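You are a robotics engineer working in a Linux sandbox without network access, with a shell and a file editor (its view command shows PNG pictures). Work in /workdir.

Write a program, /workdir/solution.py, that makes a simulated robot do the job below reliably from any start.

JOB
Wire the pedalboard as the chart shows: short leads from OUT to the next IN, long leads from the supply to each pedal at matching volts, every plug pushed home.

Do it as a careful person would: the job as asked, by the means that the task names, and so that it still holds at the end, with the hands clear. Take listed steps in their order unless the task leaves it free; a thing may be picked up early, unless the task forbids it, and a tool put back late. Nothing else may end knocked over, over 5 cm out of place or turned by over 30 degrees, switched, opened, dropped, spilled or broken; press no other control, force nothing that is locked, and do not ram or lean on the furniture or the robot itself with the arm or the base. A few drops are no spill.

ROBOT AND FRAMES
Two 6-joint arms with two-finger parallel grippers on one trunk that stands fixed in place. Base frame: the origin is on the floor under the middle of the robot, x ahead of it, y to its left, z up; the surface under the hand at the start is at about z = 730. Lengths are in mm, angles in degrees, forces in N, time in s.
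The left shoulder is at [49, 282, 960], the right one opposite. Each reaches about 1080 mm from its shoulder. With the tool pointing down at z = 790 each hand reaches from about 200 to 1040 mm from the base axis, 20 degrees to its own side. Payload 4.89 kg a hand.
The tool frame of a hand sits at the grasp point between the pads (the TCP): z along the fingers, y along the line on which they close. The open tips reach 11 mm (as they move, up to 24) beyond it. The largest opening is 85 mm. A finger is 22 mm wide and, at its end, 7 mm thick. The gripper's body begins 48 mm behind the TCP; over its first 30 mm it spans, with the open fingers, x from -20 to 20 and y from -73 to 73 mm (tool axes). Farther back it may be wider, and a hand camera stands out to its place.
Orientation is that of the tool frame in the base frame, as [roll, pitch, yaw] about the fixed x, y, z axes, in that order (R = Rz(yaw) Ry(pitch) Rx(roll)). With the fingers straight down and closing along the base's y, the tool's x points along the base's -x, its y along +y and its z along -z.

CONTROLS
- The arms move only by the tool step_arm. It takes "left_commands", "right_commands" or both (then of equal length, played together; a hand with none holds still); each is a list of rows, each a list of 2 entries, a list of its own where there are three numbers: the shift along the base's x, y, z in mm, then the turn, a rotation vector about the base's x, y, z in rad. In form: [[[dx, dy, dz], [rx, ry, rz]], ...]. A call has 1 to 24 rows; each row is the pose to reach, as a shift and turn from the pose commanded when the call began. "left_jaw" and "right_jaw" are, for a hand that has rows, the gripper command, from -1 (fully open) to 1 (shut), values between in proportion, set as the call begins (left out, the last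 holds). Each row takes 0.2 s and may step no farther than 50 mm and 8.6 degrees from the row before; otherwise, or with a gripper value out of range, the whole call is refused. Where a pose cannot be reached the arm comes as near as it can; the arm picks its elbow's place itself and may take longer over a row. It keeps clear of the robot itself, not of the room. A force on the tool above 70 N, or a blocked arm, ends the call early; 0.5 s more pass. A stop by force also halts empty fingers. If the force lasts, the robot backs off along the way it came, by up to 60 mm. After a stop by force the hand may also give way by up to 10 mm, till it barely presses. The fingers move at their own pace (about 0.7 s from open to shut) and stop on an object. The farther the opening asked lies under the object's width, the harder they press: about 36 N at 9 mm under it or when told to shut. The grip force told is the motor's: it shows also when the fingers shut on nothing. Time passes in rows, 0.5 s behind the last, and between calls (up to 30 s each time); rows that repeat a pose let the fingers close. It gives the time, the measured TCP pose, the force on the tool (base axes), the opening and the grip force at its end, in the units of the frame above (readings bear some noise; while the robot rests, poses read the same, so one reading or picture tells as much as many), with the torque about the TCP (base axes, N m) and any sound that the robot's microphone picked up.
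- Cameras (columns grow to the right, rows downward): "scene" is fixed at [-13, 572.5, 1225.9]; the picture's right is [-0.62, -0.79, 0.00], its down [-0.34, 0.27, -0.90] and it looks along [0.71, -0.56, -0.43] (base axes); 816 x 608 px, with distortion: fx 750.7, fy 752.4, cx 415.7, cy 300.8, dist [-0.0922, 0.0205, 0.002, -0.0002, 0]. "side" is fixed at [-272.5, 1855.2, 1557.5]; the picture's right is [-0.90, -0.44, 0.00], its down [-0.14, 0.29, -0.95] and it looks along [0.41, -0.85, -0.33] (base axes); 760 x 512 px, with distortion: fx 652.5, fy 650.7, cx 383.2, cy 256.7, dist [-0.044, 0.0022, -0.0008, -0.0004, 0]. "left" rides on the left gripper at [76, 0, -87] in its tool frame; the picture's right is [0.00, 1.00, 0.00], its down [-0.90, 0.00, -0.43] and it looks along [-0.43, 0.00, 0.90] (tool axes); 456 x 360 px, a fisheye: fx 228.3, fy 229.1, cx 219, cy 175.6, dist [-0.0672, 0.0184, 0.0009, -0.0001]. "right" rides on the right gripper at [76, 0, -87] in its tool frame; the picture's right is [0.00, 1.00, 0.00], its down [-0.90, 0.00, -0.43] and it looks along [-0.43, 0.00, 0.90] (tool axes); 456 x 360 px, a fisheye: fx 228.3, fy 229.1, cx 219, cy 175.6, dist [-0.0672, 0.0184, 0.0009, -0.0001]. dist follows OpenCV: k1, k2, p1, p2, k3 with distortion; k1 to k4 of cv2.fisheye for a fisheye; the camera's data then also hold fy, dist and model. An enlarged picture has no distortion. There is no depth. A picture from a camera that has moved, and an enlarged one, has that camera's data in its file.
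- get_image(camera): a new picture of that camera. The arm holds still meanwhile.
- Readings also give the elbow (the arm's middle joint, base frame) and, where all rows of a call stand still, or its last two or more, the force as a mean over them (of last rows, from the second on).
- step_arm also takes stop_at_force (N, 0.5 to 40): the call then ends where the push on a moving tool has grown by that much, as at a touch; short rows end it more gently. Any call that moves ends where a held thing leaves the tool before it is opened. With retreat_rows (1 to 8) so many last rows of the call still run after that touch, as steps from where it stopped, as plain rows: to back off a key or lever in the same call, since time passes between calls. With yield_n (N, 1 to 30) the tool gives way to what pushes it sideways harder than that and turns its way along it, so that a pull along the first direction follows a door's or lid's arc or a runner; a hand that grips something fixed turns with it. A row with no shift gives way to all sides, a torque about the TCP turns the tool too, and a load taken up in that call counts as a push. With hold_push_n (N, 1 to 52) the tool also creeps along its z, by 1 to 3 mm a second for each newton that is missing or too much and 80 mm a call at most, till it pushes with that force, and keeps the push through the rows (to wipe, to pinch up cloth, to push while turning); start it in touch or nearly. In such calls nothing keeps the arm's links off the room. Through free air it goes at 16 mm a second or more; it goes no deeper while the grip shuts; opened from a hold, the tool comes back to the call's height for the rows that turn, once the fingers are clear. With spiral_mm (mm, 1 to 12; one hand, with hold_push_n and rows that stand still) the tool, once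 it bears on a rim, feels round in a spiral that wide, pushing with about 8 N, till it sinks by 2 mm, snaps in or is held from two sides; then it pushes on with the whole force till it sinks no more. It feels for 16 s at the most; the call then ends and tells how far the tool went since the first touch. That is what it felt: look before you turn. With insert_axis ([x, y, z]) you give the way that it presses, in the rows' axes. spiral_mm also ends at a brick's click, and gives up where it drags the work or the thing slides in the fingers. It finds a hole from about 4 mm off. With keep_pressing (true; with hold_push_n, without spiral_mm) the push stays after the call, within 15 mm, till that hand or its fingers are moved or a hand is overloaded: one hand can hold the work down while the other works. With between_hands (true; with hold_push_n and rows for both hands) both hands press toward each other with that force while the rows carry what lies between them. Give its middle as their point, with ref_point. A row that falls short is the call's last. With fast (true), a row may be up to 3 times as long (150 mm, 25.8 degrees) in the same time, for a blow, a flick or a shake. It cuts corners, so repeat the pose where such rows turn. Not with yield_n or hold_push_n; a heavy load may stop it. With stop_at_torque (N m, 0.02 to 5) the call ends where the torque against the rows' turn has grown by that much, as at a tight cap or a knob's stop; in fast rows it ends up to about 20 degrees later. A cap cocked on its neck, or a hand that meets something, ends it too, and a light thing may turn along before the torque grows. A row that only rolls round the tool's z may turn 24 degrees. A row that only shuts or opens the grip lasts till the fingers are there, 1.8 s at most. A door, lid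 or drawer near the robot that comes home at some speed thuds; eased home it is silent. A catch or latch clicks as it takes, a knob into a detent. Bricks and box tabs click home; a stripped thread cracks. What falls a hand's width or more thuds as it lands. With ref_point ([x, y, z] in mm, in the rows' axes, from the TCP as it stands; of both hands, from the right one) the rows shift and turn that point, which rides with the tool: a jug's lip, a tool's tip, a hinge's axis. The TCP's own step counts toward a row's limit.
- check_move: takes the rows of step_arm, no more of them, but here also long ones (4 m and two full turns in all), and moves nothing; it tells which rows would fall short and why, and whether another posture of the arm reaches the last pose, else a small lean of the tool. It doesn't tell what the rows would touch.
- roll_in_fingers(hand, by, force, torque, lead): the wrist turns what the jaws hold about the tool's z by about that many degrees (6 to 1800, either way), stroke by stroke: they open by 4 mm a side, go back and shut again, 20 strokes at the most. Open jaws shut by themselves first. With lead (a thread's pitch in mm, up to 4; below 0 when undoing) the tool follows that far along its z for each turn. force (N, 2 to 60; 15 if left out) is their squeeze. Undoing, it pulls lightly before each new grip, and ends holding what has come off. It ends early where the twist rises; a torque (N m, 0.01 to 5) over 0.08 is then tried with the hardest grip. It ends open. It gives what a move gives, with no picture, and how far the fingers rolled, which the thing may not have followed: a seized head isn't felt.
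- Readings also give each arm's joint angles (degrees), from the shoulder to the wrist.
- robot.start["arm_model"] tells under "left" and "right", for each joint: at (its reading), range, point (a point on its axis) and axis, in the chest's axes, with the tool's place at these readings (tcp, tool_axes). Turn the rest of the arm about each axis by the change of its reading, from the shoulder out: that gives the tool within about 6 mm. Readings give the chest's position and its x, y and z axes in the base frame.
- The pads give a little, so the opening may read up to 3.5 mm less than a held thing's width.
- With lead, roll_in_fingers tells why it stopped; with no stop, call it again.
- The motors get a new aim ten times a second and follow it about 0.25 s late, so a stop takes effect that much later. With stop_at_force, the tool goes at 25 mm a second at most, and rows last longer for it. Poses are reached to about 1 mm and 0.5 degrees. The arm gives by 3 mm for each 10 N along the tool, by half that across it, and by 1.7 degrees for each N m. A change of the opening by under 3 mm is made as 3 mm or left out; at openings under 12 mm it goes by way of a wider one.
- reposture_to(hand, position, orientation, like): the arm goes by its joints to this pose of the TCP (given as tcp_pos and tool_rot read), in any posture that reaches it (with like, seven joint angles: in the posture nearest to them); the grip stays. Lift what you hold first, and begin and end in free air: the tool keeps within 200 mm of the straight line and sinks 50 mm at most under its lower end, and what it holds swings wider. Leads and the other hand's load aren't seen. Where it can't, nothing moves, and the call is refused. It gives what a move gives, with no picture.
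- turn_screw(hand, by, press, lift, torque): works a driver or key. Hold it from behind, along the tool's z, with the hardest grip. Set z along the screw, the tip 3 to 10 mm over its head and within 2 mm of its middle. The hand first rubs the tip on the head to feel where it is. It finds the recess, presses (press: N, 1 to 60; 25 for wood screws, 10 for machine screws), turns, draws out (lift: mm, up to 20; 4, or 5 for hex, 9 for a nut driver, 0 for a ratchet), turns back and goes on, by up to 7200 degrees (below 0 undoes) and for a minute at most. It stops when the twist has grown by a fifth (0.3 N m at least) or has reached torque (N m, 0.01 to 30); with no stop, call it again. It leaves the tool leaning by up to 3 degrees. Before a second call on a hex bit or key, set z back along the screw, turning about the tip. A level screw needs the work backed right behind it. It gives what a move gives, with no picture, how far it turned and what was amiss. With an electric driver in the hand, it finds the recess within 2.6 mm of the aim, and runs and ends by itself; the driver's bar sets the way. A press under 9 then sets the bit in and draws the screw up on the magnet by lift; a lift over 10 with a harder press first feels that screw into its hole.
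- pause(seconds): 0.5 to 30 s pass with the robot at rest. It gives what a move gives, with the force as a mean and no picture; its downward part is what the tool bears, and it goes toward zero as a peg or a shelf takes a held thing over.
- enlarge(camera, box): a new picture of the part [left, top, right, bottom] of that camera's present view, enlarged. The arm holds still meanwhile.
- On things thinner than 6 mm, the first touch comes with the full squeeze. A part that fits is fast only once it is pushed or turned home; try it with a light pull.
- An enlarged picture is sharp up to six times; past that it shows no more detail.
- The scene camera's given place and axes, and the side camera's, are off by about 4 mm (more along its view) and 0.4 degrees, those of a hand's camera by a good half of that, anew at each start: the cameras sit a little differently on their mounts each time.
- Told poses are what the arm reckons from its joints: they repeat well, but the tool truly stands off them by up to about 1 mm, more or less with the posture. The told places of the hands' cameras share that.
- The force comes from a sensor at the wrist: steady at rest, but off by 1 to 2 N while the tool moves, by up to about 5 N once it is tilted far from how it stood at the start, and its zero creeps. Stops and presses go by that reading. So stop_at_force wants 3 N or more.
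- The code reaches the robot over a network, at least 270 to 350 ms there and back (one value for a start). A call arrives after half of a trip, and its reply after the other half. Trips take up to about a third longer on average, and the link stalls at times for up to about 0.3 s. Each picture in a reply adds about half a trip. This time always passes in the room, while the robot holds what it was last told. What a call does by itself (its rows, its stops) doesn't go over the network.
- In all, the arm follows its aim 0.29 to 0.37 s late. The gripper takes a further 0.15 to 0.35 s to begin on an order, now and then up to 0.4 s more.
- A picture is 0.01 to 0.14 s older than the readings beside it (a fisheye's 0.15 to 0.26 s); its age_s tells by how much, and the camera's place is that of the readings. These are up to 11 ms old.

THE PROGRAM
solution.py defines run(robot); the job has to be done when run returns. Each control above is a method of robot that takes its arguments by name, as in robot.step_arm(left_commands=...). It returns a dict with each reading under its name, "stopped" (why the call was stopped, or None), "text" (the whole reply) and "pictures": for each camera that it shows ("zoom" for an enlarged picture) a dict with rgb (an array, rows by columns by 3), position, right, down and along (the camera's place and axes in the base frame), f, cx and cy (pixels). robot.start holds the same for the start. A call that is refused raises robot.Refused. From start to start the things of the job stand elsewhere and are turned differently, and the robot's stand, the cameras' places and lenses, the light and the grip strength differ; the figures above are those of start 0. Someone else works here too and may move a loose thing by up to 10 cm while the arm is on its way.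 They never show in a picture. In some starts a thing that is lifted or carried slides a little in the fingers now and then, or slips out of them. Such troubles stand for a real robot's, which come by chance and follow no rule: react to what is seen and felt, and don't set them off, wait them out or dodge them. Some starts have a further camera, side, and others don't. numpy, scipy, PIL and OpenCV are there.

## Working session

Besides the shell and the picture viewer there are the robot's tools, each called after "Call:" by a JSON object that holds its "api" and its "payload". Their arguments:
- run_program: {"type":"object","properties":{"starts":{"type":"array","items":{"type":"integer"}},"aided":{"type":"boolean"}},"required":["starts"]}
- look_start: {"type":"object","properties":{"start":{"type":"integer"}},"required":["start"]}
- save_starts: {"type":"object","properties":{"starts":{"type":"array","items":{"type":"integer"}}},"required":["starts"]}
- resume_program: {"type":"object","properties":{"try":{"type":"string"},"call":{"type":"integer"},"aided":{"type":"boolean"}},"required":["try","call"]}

Start 0 reads:
time_s: 0.0
left_tcp_pos: [502.1, 250.3, 1063.2]
left_tool_rot: [-180.0, 0.0, -180.0]
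left_force: [0.0, 0.0, 0.0]
left_moment: [0.0, 0.0, 0.0]
left_finger_gap: 85.0
left_gripper_force: 0.0
left_joint angles: [4.6, -4.0, 0.0, 105.6, 101.6, 90.0, 4.6]
left_elbow: [30.1, 414.9, 1384.1]
right_tcp_pos: [529.4, -183.5, 1016.1]
right_tool_rot: [180.0, -0.1, 180.0]
right_force: [0.0, 0.0, 0.0]
right_moment: [0.0, 0.0, 0.0]
right_finger_gap: 85.0
right_gripper_force: 0.1
right_joint angles: [12.0, 5.0, 0.0, 103.6, 108.5, 90.0, 12.0]
right_elbow: [95.2, -405.0, 1383.0]
chest position: [0.1, 0.1, 960.0]
chest axes: [[1.0, 0.0, 0.0], [0.0, 1.0, 0.0], [0.0, 0.0, 1.0]]
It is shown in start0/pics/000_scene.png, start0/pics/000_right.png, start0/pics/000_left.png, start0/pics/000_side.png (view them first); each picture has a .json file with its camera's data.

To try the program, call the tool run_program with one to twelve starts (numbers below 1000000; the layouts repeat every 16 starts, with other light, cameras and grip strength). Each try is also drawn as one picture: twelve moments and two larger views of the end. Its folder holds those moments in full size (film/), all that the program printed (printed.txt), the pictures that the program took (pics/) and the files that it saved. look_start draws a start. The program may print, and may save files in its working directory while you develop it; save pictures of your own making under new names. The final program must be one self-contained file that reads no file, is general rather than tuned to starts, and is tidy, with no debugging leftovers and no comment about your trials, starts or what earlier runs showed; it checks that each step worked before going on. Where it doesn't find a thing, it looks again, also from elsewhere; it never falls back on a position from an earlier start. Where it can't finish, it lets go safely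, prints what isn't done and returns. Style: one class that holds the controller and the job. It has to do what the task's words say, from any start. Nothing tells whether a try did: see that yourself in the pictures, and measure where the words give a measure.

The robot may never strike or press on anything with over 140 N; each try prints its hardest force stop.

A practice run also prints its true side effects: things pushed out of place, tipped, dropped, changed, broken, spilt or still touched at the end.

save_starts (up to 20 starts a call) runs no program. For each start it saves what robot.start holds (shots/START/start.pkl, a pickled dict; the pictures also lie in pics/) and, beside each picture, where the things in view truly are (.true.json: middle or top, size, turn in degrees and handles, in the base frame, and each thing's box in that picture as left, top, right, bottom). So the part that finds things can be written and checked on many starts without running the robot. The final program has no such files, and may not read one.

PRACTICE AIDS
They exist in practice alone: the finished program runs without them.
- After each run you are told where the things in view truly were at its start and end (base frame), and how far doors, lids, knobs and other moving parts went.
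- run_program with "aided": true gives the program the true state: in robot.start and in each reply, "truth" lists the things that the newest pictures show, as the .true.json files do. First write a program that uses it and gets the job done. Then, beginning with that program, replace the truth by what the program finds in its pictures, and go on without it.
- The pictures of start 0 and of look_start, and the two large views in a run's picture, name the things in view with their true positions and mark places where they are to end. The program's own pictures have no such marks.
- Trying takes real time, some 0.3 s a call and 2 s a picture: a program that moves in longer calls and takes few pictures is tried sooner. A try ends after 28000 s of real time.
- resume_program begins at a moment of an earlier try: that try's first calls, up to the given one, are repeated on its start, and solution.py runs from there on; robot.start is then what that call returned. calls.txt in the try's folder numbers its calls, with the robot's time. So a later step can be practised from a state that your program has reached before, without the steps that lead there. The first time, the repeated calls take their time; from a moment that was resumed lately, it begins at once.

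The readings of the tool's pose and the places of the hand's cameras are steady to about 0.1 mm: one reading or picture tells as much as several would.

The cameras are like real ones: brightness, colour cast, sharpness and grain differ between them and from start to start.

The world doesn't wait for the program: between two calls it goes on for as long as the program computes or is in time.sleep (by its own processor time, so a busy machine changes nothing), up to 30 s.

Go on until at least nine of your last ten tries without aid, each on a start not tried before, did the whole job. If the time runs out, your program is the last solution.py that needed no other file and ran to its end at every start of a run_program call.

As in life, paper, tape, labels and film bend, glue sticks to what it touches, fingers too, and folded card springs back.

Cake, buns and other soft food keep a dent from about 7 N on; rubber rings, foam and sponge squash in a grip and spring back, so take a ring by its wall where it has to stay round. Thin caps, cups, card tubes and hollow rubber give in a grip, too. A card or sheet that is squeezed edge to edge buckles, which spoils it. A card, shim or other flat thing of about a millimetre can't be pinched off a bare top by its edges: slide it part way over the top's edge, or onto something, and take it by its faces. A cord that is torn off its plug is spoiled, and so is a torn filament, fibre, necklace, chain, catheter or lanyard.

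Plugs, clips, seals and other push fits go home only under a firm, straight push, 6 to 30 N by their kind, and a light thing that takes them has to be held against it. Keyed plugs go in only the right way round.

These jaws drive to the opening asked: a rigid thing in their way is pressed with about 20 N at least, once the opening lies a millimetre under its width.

```bash
cd /workdir && ls -laR . | head -60 && nproc && free -g && python3 -c "import numpy, scipy, cv2, PIL; print(numpy.__version__, scipy.__version__, cv2.__version__, PIL.__version__)"; python3 --version; pip list 2>/dev/null
```

```text
.:
total 16
drwxr-xr-x  4 agent agent 4096 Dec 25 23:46 .
drwxr-xr-x 22 root  root  4096 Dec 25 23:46 ..
drwxr-xr-x  2 agent agent 4096 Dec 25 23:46 pics
drwxr-xr-x  3 agent agent 4096 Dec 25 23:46 start0

./pics:
total 8
drwxr-xr-x 2 agent agent 4096 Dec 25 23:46 .
drwxr-xr-x 4 agent agent 4096 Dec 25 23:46 ..

./start0:
total 12
drwxr-xr-x 3 agent agent 4096 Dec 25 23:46 .
drwxr-xr-x 4 agent agent 4096 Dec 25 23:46 ..
drwxr-xr-x 2 agent agent 4096 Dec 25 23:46 pics

./start0/pics:
total 1684
drwxr-xr-x 2 agent agent   4096 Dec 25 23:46 .
drwxr-xr-x 3 agent agent   4096 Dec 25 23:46 ..
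-rw-r--r-- 1 agent agent    269 Jan  1  1970 000_left.json
-rw-r--r-- 1 agent agent 267849 Jan  1  1970 000_left.png
-rw-r--r-- 1 agent agent    272 Jan  1  1970 000_right.json
-rw-r--r-- 1 agent agent 254729 Jan  1  1970 000_right.png
-rw-r--r-- 1 agent agent    271 Jan  1  1970 000_scene.json
-rw-r--r-- 1 agent agent 614243 Jan  1  1970 000_scene.png
-rw-r--r-- 1 agent agent    278 Jan  1  1970 000_side.json
-rw-r--r-- 1 agent agent 553147 Jan  1  1970 000_side.png
2
               total        used        free      shared  buff/cache   available
Mem:               3           0           3           0           0           3
Swap:              0           0           0
2.3.5 1.16.1 4.12.0 12.3.0
Python 3.13.15
```

View /workdir/start0/pics/000_scene.png

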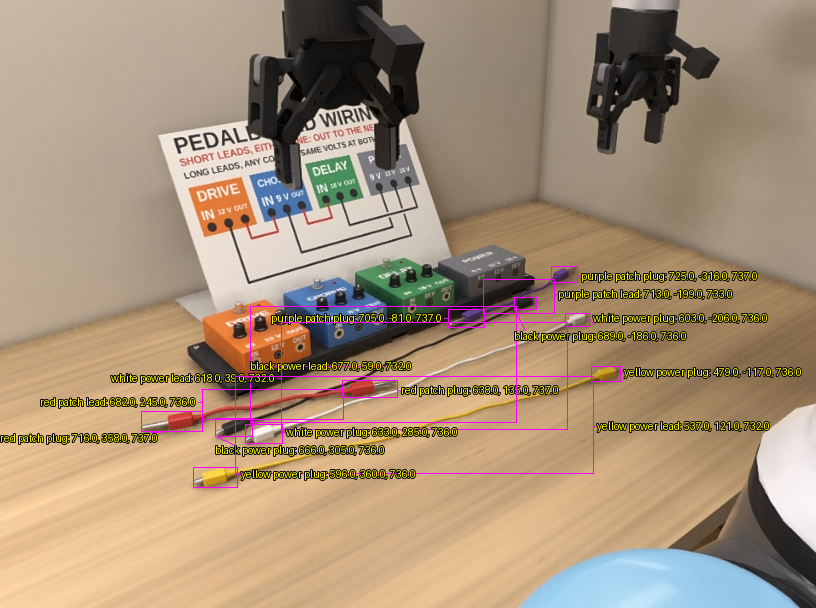

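View /workdir/start0/pics/000_right.png

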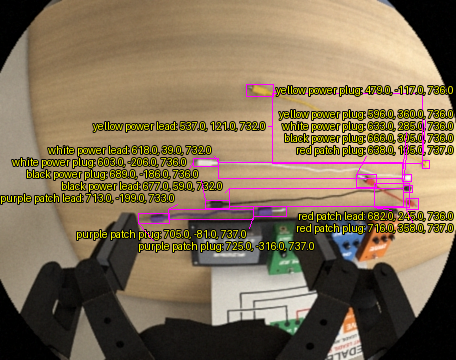

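View /workdir/start0/pics/000_left.png

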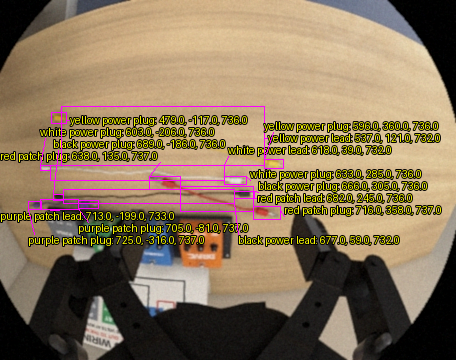

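View /workdir/start0/pics/000_side.png

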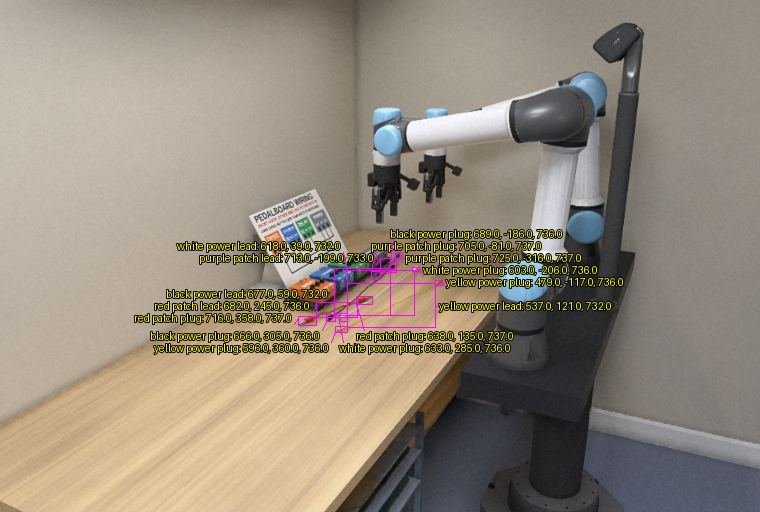

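Call:
{"api": "save_starts", "payload": {"starts": [0,1,2,3,4,5,6,7,8,9,10,11,12,13,14,15]}}

```text
shots/0: start.pkl, pics/000_scene.true.json, pics/000_right.true.json, pics/000_left.true.json, pics/000_side.true.json
shots/1: start.pkl, pics/000_scene.true.json, pics/000_right.true.json, pics/000_left.true.json, pics/000_side.true.json
shots/2: start.pkl, pics/000_scene.true.json, pics/000_right.true.json, pics/000_left.true.json, pics/000_side.true.json
shots/3: start.pkl, pics/000_scene.true.json, pics/000_right.true.json, pics/000_left.true.json, pics/000_side.true.json
shots/4: start.pkl, pics/000_scene.true.json, pics/000_right.true.json, pics/000_left.true.json, pics/000_side.true.json
shots/5: start.pkl, pics/000_scene.true.json, pics/000_right.true.json, pics/000_left.true.json, pics/000_side.true.json
shots/6: start.pkl, pics/000_scene.true.json, pics/000_right.true.json, pics/000_left.true.json, pics/000_side.true.json
shots/7: start.pkl, pics/000_scene.true.json, pics/000_right.true.json, pics/000_left.true.json, pics/000_side.true.json
shots/8: start.pkl, pics/000_scene.true.json, pics/000_right.true.json, pics/000_left.true.json, pics/000_side.true.json
shots/9: start.pkl, pics/000_scene.true.json, pics/000_right.true.json, pics/000_left.true.json, pics/000_side.true.json
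shots/10: start.pkl, pics/000_scene.true.json, pics/000_right.true.json, pics/000_left.true.json, pics/000_side.true.json
shots/11: start.pkl, pics/000_scene.true.json, pics/000_right.true.json, pics/000_left.true.json, pics/000_side.true.json
shots/12: start.pkl, pics/000_scene.true.json, pics/000_right.true.json, pics/000_left.true.json, pics/000_side.true.json
shots/13: start.pkl, pics/000_scene.true.json, pics/000_right.true.json, pics/000_left.true.json, pics/000_side.true.json
shots/14: start.pkl, pics/000_scene.true.json, pics/000_right.true.json, pics/000_left.true.json, pics/000_side.true.json
shots/15: start.pkl, pics/000_scene.true.json, pics/000_right.true.json, pics/000_left.true.json, pics/000_side.true.json
```

```bash
cd /workdir && cat start0/pics/*.json
```

```text
{"position": [425.1, 250.8, 1150.7], "right": [-0.0013, 1.0, 0.002], "down": [0.9022, 0.0003, 0.4314], "along": [0.4314, 0.0023, -0.9022], "f": 228.3, "cx": 219.0, "cy": 175.6, "fy": 229.1, "dist": [-0.0672, 0.0184, 0.0009, -0.0001], "model": "fisheye", "age_s": 0.177}{"position": [453.9, -182.9, 1102.9], "right": [-0.0004, 1.0, 0.0012], "down": [0.9029, -0.0002, 0.4298], "along": [0.4298, 0.0012, -0.9029], "f": 228.3, "cx": 219.0, "cy": 175.6, "fy": 229.1, "dist": [-0.0672, 0.0184, 0.0009, -0.0001], "model": "fisheye", "age_s": 0.207}{"position": [-13.0, 572.5, 1225.9], "right": [-0.6194, -0.7851, 0.0], "down": [-0.336, 0.2651, -0.9038], "along": [0.7095, -0.5598, -0.428], "f": 750.7, "cx": 415.7, "cy": 300.8, "fy": 752.4, "dist": [-0.0922, 0.0205, 0.002, -0.0002, 0], "model": "radial", "age_s": 0.1}{"position": [-272.5, 1855.2, 1557.5], "right": [-0.8989, -0.4381, 0.0], "down": [-0.1429, 0.2933, -0.9453], "along": [0.4141, -0.8498, -0.3262], "f": 652.5, "cx": 383.2, "cy": 256.7, "fy": 650.7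, "dist": [-0.044, 0.0022, -0.0008, -0.0004, 0], "model": "radial", "age_s": 0.104}
```

```bash
cd /workdir && ls shots/0 shots/0/pics; python3 -c "
import pickle, json
import numpy as np
s=pickle.load(open('shots/0/start.pkl','rb'))
for k,v in s.items():
    if k=='pictures':
        for c,p in v.items():
            print(c,{kk:(vv.shape if hasattr(vv,'shape') and vv.size>10 else vv) for kk,vv in p.items()})
    else: print(k,':',v)
"; cat shots/0/pics/000_scene.true.json
```

```text
shots/0:
pics
start.pkl

shots/0/pics:
000_left.json
000_left.png
000_left.true.json
000_right.json
000_right.png
000_right.true.json
000_scene.json
000_scene.png
000_scene.true.json
000_side.json
000_side.png
000_side.true.json
stopped : None
text : time_s: 0.0
left_tcp_pos: [502.1, 250.3, 1063.2]
left_tool_rot: [-180.0, 0.0, -180.0]
left_force: [0.0, 0.0, 0.0]
left_moment: [0.0, 0.0, 0.0]
left_finger_gap: 85.0
left_gripper_force: 0.0
left_joint angles: [4.6, -4.0, 0.0, 105.6, 101.6, 90.0, 4.6]
left_elbow: [30.1, 414.9, 1384.1]
right_tcp_pos: [529.4, -183.5, 1016.1]
right_tool_rot: [180.0, -0.1, 180.0]
right_force: [0.0, 0.0, 0.0]
right_moment: [0.0, 0.0, 0.0]
right_finger_gap: 85.0
right_gripper_force: 0.1
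right_joint angles: [12.0, 5.0, 0.0, 103.6, 108.5, 90.0, 12.0]
right_elbow: [95.2, -405.0, 1383.0]
chest position: [0.1, 0.1, 960.0]
chest axes: [[1.0, 0.0, 0.0], [0.0, 1.0, 0.0], [0.0, 0.0, 1.0]]
time_s : 0.0
left_tcp_pos : [502.1, 250.3, 1063.2]
left_tool_rot : [-180.0, 0.0, -180.0]
left_force : [0.0, 0.0, 0.0]
left_moment : [0.0, 0.0, 0.0]
left_finger_gap : 85.0
left_gripper_force : 0.0
left_joint angles : [4.6, -4.0, 0.0, 105.6, 101.6, 90.0, 4.6]
left_elbow : [30.1, 414.9, 1384.1]
right_tcp_pos : [529.4, -183.5, 1016.1]
right_tool_rot : [180.0, -0.1, 180.0]
right_force : [0.0, 0.0, 0.0]
right_moment : [0.0, 0.0, 0.0]
right_finger_gap : 85.0
right_gripper_force : 0.1
right_joint angles : [12.0, 5.0, 0.0, 103.6, 108.5, 90.0, 12.0]
right_elbow : [95.2, -405.0, 1383.0]
chest position : [0.1, 0.1, 960.0]
chest axes : [[1.0, 0.0, 0.0], [0.0, 1.0, 0.0], [0.0, 0.0, 1.0]]
scene {'position': array([ -13. ,  572.5, 1225.9]), 'right': array([-0.6194, -0.7851,  0.    ]), 'down': array([-0.336 ,  0.2651, -0.9038]), 'along': array([ 0.7095, -0.5598, -0.428 ]), 'f': 750.7, 'cx': 415.7, 'cy': 300.8, 'fy': 752.4, 'dist': array([-0.0922,  0.0205,  0.002 , -0.0002,  0.    ]), 'model': 'radial', 'age_s': 0.1, 'rgb': (608, 816, 3)}
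right {'position': array([ 453.9, -182.9, 1102.9]), 'right': array([-4.0e-04,  1.0e+00,  1.2e-03]), 'down': array([ 9.029e-01, -2.000e-04,  4.298e-01]), 'along': array([ 0.4298,  0.0012, -0.9029]), 'f': 228.3, 'cx': 219.0, 'cy': 175.6, 'fy': 229.1, 'dist': array([-0.0672,  0.0184,  0.0009, -0.0001]), 'model': 'fisheye', 'age_s': 0.207, 'rgb': (360, 456, 3)}
left {'position': array([ 425.1,  250.8, 1150.7]), 'right': array([-0.0013,  1.    ,  0.002 ]), 'down': array([9.022e-01, 3.000e-04, 4.314e-01]), 'along': array([ 0.4314,  0.0023, -0.9022]), 'f': 228.3, 'cx': 219.0, 'cy': 175.6, 'fy': 229.1, 'dist': array([-0.0672,  0.0184,  0.0009, -0.0001]), 'model': 'fisheye', 'age_s': 0.177, 'rgb': (360, 456, 3)}
side {'position': array([-272.5, 1855.2, 1557.5]), 'right': array([-0.8989, -0.4381,  0.    ]), 'down': array([-0.1429,  0.2933, -0.9453]), 'along': array([ 0.4141, -0.8498, -0.3262]), 'f': 652.5, 'cx': 383.2, 'cy': 256.7, 'fy': 650.7, 'dist': array([-0.044 ,  0.0022, -0.0008, -0.0004,  0.    ]), 'model': 'radial', 'age_s': 0.104, 'rgb': (512, 760, 3)}
arm_model : {'left': {'at': [4.56, -4.02, 0.0, 105.63, 101.63, 90.01, 4.58], 'range': [[-170.0, 170.0], [-95.0, 112.0], [0.0, 0.0], [2.0, 164.0], [-66.0, 273.0], [-170.0, 170.0], [-175.0, 175.0]], 'point': [[60.0, 420.0, 0.0], [49.0, 282.4, 0.0], [49.0, 282.4, 0.0], [29.7, 415.4, 424.0], [412.5, 384.9, 345.1], [402.4, 258.3, 345.1], [502.1, 250.3, 245.2]], 'axis': [[0.0, 0.0, -1.0], [0.0795, 0.9968, 0.0], [0.0, 0.0, 0.0], [0.0795, 0.9968, 0.0], [-0.0795, -0.9968, 0.0], [0.9968, -0.0795, 0.0005], [-0.0005, -0.0001, 1.0]], 'slides': [False, False, False, False, False, False, False], 'tcp': [502.2, 250.3, 103.1], 'tool_axes': [[-1.0, -0.0004, -0.0005], [-0.0004, 1.0, 0.0001], [0.0005, 0.0001, -1.0]]}, 'right': {'at': [12.0, 5.04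, 0.0, 103.56, 108.5, 90.03, 12.02], 'range': [[-170.0, 170.0], [-95.0, 112.0], [0.0, 0.0], [2.0, 164.0], [-66.0, 273.0], [-170.0, 170.0], [-175.0, 175.0]], 'point': [[60.0, -420.0, 0.0], [31.3, -285.0, 0.0], [31.3, -285.0, 0.0], [95.0, -405.4, 423.4], [458.5, -328.2, 298.4], [432.1, -203.9, 298.4], [529.7, -183.2, 198.2]], 'axis': [[0.0, 0.0, 1.0], [-0.2078, 0.9782, 0.0], [0.0, 0.0, 0.0], [-0.2078, 0.9782, 0.0], [0.2078, -0.9782, 0.0], [-0.9782, -0.2078, 0.0016], [-0.0015, -0.0008, -1.0]], 'slides': [False, False, False, False, False, False, False], 'tcp': [529.5, -183.4, 56.2], 'tool_axes': [[-1.0, 0.0003, 0.0015], [0.0003, 1.0, -0.0008], [-0.0015, -0.0008, -1.0]]}}
{"time_s": 0.0, "things": [{"name": "red patch lead", "centre": [682.0, 245.0, 736.0], "corners": [[649.0, 167.0, 737.0], [649.0, 167.0, 737.0], [706.0, 327.0, 737.0], [706.0, 327.0, 737.0]], "top_z": 739.0, "box": [202, 389, 343, 419]}, {"name": "red patch plug", "centre": [716.0, 358.0, 737.0], "size": [14.0, 14.0, 68.0], "yaw": 162.0, "tilt": 90, "foot_top_z": [730.0, 744.0], "box": [141, 411, 202, 431]}, {"name": "red patch plug", "centre": [638.0, 135.0, 737.0], "size": [14.0, 14.0, 68.0], "yaw": -20.0, "tilt": 90, "foot_top_z": [730.0, 744.0], "box": [342, 380, 397, 397]}, {"name": "purple patch lead", "centre": [713.0, -199.0, 733.0], "corners": [[706.0, -114.0, 737.0], [721.0, -284.0, 737.0], [721.0, -284.0, 737.0], [706.0, -114.0, 737.0]], "top_z": 737.0, "box": [483, 279, 554, 313]}, {"name": "purple patch plug", "centre": [705.0, -81.0, 737.0], "size": [14.0, 14.0, 68.0], "yaw": 99.0, "tilt": 90, "foot_top_z": [730.0, 744.0], "box": [448, 309, 484, 327]}, {"name": "purple patch plug", "centre": [725.0, -316.0, 737.0], "size": [14.0, 14.0, 68.0], "yaw": 104.0, "tilt": 90, "foot_top_z": [730.0, 744.0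], "box": [551, 266, 577, 282]}, {"name": "black power lead", "centre": [677.0, 59.0, 732.0], "corners": [[666.0, 284.0, 736.0], [689.0, -166.0, 736.0], [689.0, -166.0, 736.0], [666.0, 284.0, 736.0]], "top_z": 736.0, "box": [250, 306, 516, 422]}, {"name": "black power plug", "centre": [666.0, 305.0, 736.0], "size": [12.0, 12.0, 44.0], "yaw": -85.0, "tilt": 90, "foot_top_z": [730.0, 742.0], "box": [215, 418, 252, 436]}, {"name": "black power plug", "centre": [689.0, -186.0, 736.0], "size": [12.0, 12.0, 44.0], "yaw": -78.0, "tilt": 90, "foot_top_z": [730.0, 742.0], "box": [514, 297, 536, 309]}, {"name": "white power lead", "centre": [618.0, 39.0, 732.0], "corners": [[604.0, -185.0, 736.0], [604.0, -185.0, 736.0], [632.0, 264.0, 736.0], [632.0, 264.0, 736.0]], "top_z": 736.0, "box": [281, 322, 567, 429]}, {"name": "white power plug", "centre": [633.0, 285.0, 736.0], "size": [12.0, 12.0, 44.0], "yaw": 85.0, "tilt": 90, "foot_top_z": [730.0, 742.0], "box": [245, 424, 282, 443]}, {"name": "white power plug", "centre": [603.0, -206.0, 736.0], "size": [12.0, 12.0, 44.0], "yaw": 78.0, "tilt": 90, "foot_top_z": [730.0, 742.0], "box": [565, 313, 589, 326]}, {"name": "yellow power lead", "centre": [537.0, 121.0, 732.0], "corners": [[484.0, -97.0, 736.0], [484.0, -97.0, 736.0], [591.0, 340.0, 736.0], [591.0, 340.0, 736.0]], "top_z": 736.0, "box": [235, 376, 593, 473]}, {"name": "yellow power plug", "centre": [596.0, 360.0, 736.0], "size": [12.0, 12.0, 44.0], "yaw": 76.0, "tilt": 90, "foot_top_z": [730.0, 742.0], "box": [193, 467, 237, 487]}, {"name": "yellow power plug", "centre": [479.0, -117.0, 736.0], "size": [12.0, 12.0, 44.0], "yaw": 94.0, "tilt": 90, "foot_top_z": [730.0, 742.0], "box": [591, 366, 620, 381]}]}
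```

```bash
cd /workdir && mkdir -p v && python3 -c "
import pickle, cv2
import numpy as np
for g in range(4):
    ims=[]
    for i in range(g*4,g*4+4):
        s=pickle.load(open(f'shots/{i}/start.pkl','rb'))
        im=s['pictures']['scene']['rgb'][:,:,::-1].copy()
        print(i, im.shape, list(s['pictures']), s['pictures']['scene']['position'], s['pictures']['scene']['f'], s['left_tcp_pos'], s['right_tcp_pos'], s['chest position'], s['pictures']['left']['f'], s['pictures']['left']['rgb'].shape)
        im=cv2.resize(im,(816,608))
        cv2.putText(im,str(i),(10,30),0,1,(0,0,255),2)
        ims.append(im)
    cv2.imwrite(f'v/scene{g}.png',np.vstack([np.hstack(ims[:2]),np.hstack(ims[2:])]))
"
```

```text
0 (608, 816, 3) ['scene', 'right', 'left', 'side'] [ -13.   572.5 1225.9] 750.7 [502.1, 250.3, 1063.2] [529.4, -183.5, 1016.1] [0.1, 0.1, 960.0] 228.3 (360, 456, 3)
1 (608, 816, 3) ['scene', 'right', 'left', 'side'] [  95.9  729.6 1141. ] 750.7 [665.2, 290.2, 1042.8] [536.3, -162.8, 1028.8] [0.0, 0.1, 959.8] 228.3 (360, 456, 3)
2 (608, 816, 3) ['scene', 'right', 'left', 'side'] [ 132.2  718.7 1166.8] 704.0 [629.9, 331.2, 1021.9] [539.8, -150.4, 1053.4] [-0.0, -0.1, 959.8] 228.3 (360, 456, 3)
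3 (608, 816, 3) ['scene', 'right', 'left', 'side'] [ 219.7  631.1 1238.9] 712.6 [544.7, 132.4, 1075.0] [689.7, -327.2, 987.7] [0.0, 0.1, 959.9] 228.3 (360, 456, 3)
4 (608, 816, 3) ['scene', 'right', 'left', 'side'] [ 230.7  608.6 1346.9] 750.7 [552.0, 314.6, 1047.7] [574.9, -169.2, 996.3] [-0.1, 0.1, 960.0] 228.3 (360, 456, 3)
5 (608, 816, 3) ['scene', 'right', 'left', 'side'] [ 277.6  673.2 1231.6] 653.0 [675.3, 321.9, 1039.6] [523.1, -201.1, 999.5] [0.1, -0.0, 960.0] 228.3 (360, 456, 3)
6 (608, 816, 3) ['scene', 'right', 'left', 'side'] [ 848.6  600.1 1471.6] 628.4 [617.3, 240.0, 1048.3] [678.1, -256.3, 1039.4] [0.0, 0.1, 960.2] 228.3 (360, 456, 3)
7 (608, 816, 3) ['scene', 'right', 'left', 'side'] [ 878.6 -423.2 1607.4] 599.7 [654.4, 285.5, 1027.9] [531.5, -177.9, 975.1] [0.2, 0.0, 960.0] 228.3 (360, 456, 3)
8 (608, 816, 3) ['scene', 'right', 'left', 'side'] [ 111.5  716.7 1146.9] 711.1 [665.7, 333.1, 1069.3] [686.4, -317.9, 987.2] [0.1, -0.2, 960.0] 228.3 (360, 456, 3)
9 (608, 816, 3) ['scene', 'right', 'left', 'side'] [-227.9 1048.  1757.3] 750.7 [675.8, 258.6, 978.3] [535.3, -259.3, 1076.6] [-0.1, -0.1, 960.1] 228.3 (360, 456, 3)
10 (608, 816, 3) ['scene', 'right', 'left', 'side'] [ 179.5  624.7 1331. ] 678.5 [670.5, 264.0, 1034.9] [531.7, -178.4, 1038.9] [0.1, -0.2, 960.0] 228.3 (360, 456, 3)
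11 (608, 816, 3) ['scene', 'right', 'left', 'side'] [ 132.8  685.1 1031.1] 750.7 [545.7, 302.7, 1036.7] [499.6, -254.2, 1044.6] [-0.0, 0.0, 960.1] 228.3 (360, 456, 3)
12 (608, 816, 3) ['scene', 'right', 'left', 'side'] [  43.1  588.  1237.8] 710.0 [681.4, 355.9, 1008.1] [631.9, -200.8, 1036.3] [-0.0, -0.0, 960.2] 228.3 (360, 456, 3)
13 (608, 816, 3) ['scene', 'right', 'left', 'side'] [ 105.4  608.6 1215. ] 698.4 [677.2, 256.7, 1010.7] [615.9, -292.3, 980.6] [-0.1, 0.1, 960.0] 228.3 (360, 456, 3)
14 (608, 816, 3) ['scene', 'right', 'left', 'side'] [ 840.3  847.7 1748.4] 750.7 [520.5, 208.3, 1076.0] [534.7, -168.2, 1070.6] [0.0, -0.0, 960.2] 228.3 (360, 456, 3)
15 (608, 816, 3) ['scene', 'right', 'left', 'side'] [  31.1  635.  1388.7] 750.7 [707.5, 290.9, 980.3] [549.7, -246.4, 1011.9] [-0.0, -0.1, 959.8] 228.3 (360, 456, 3)
```

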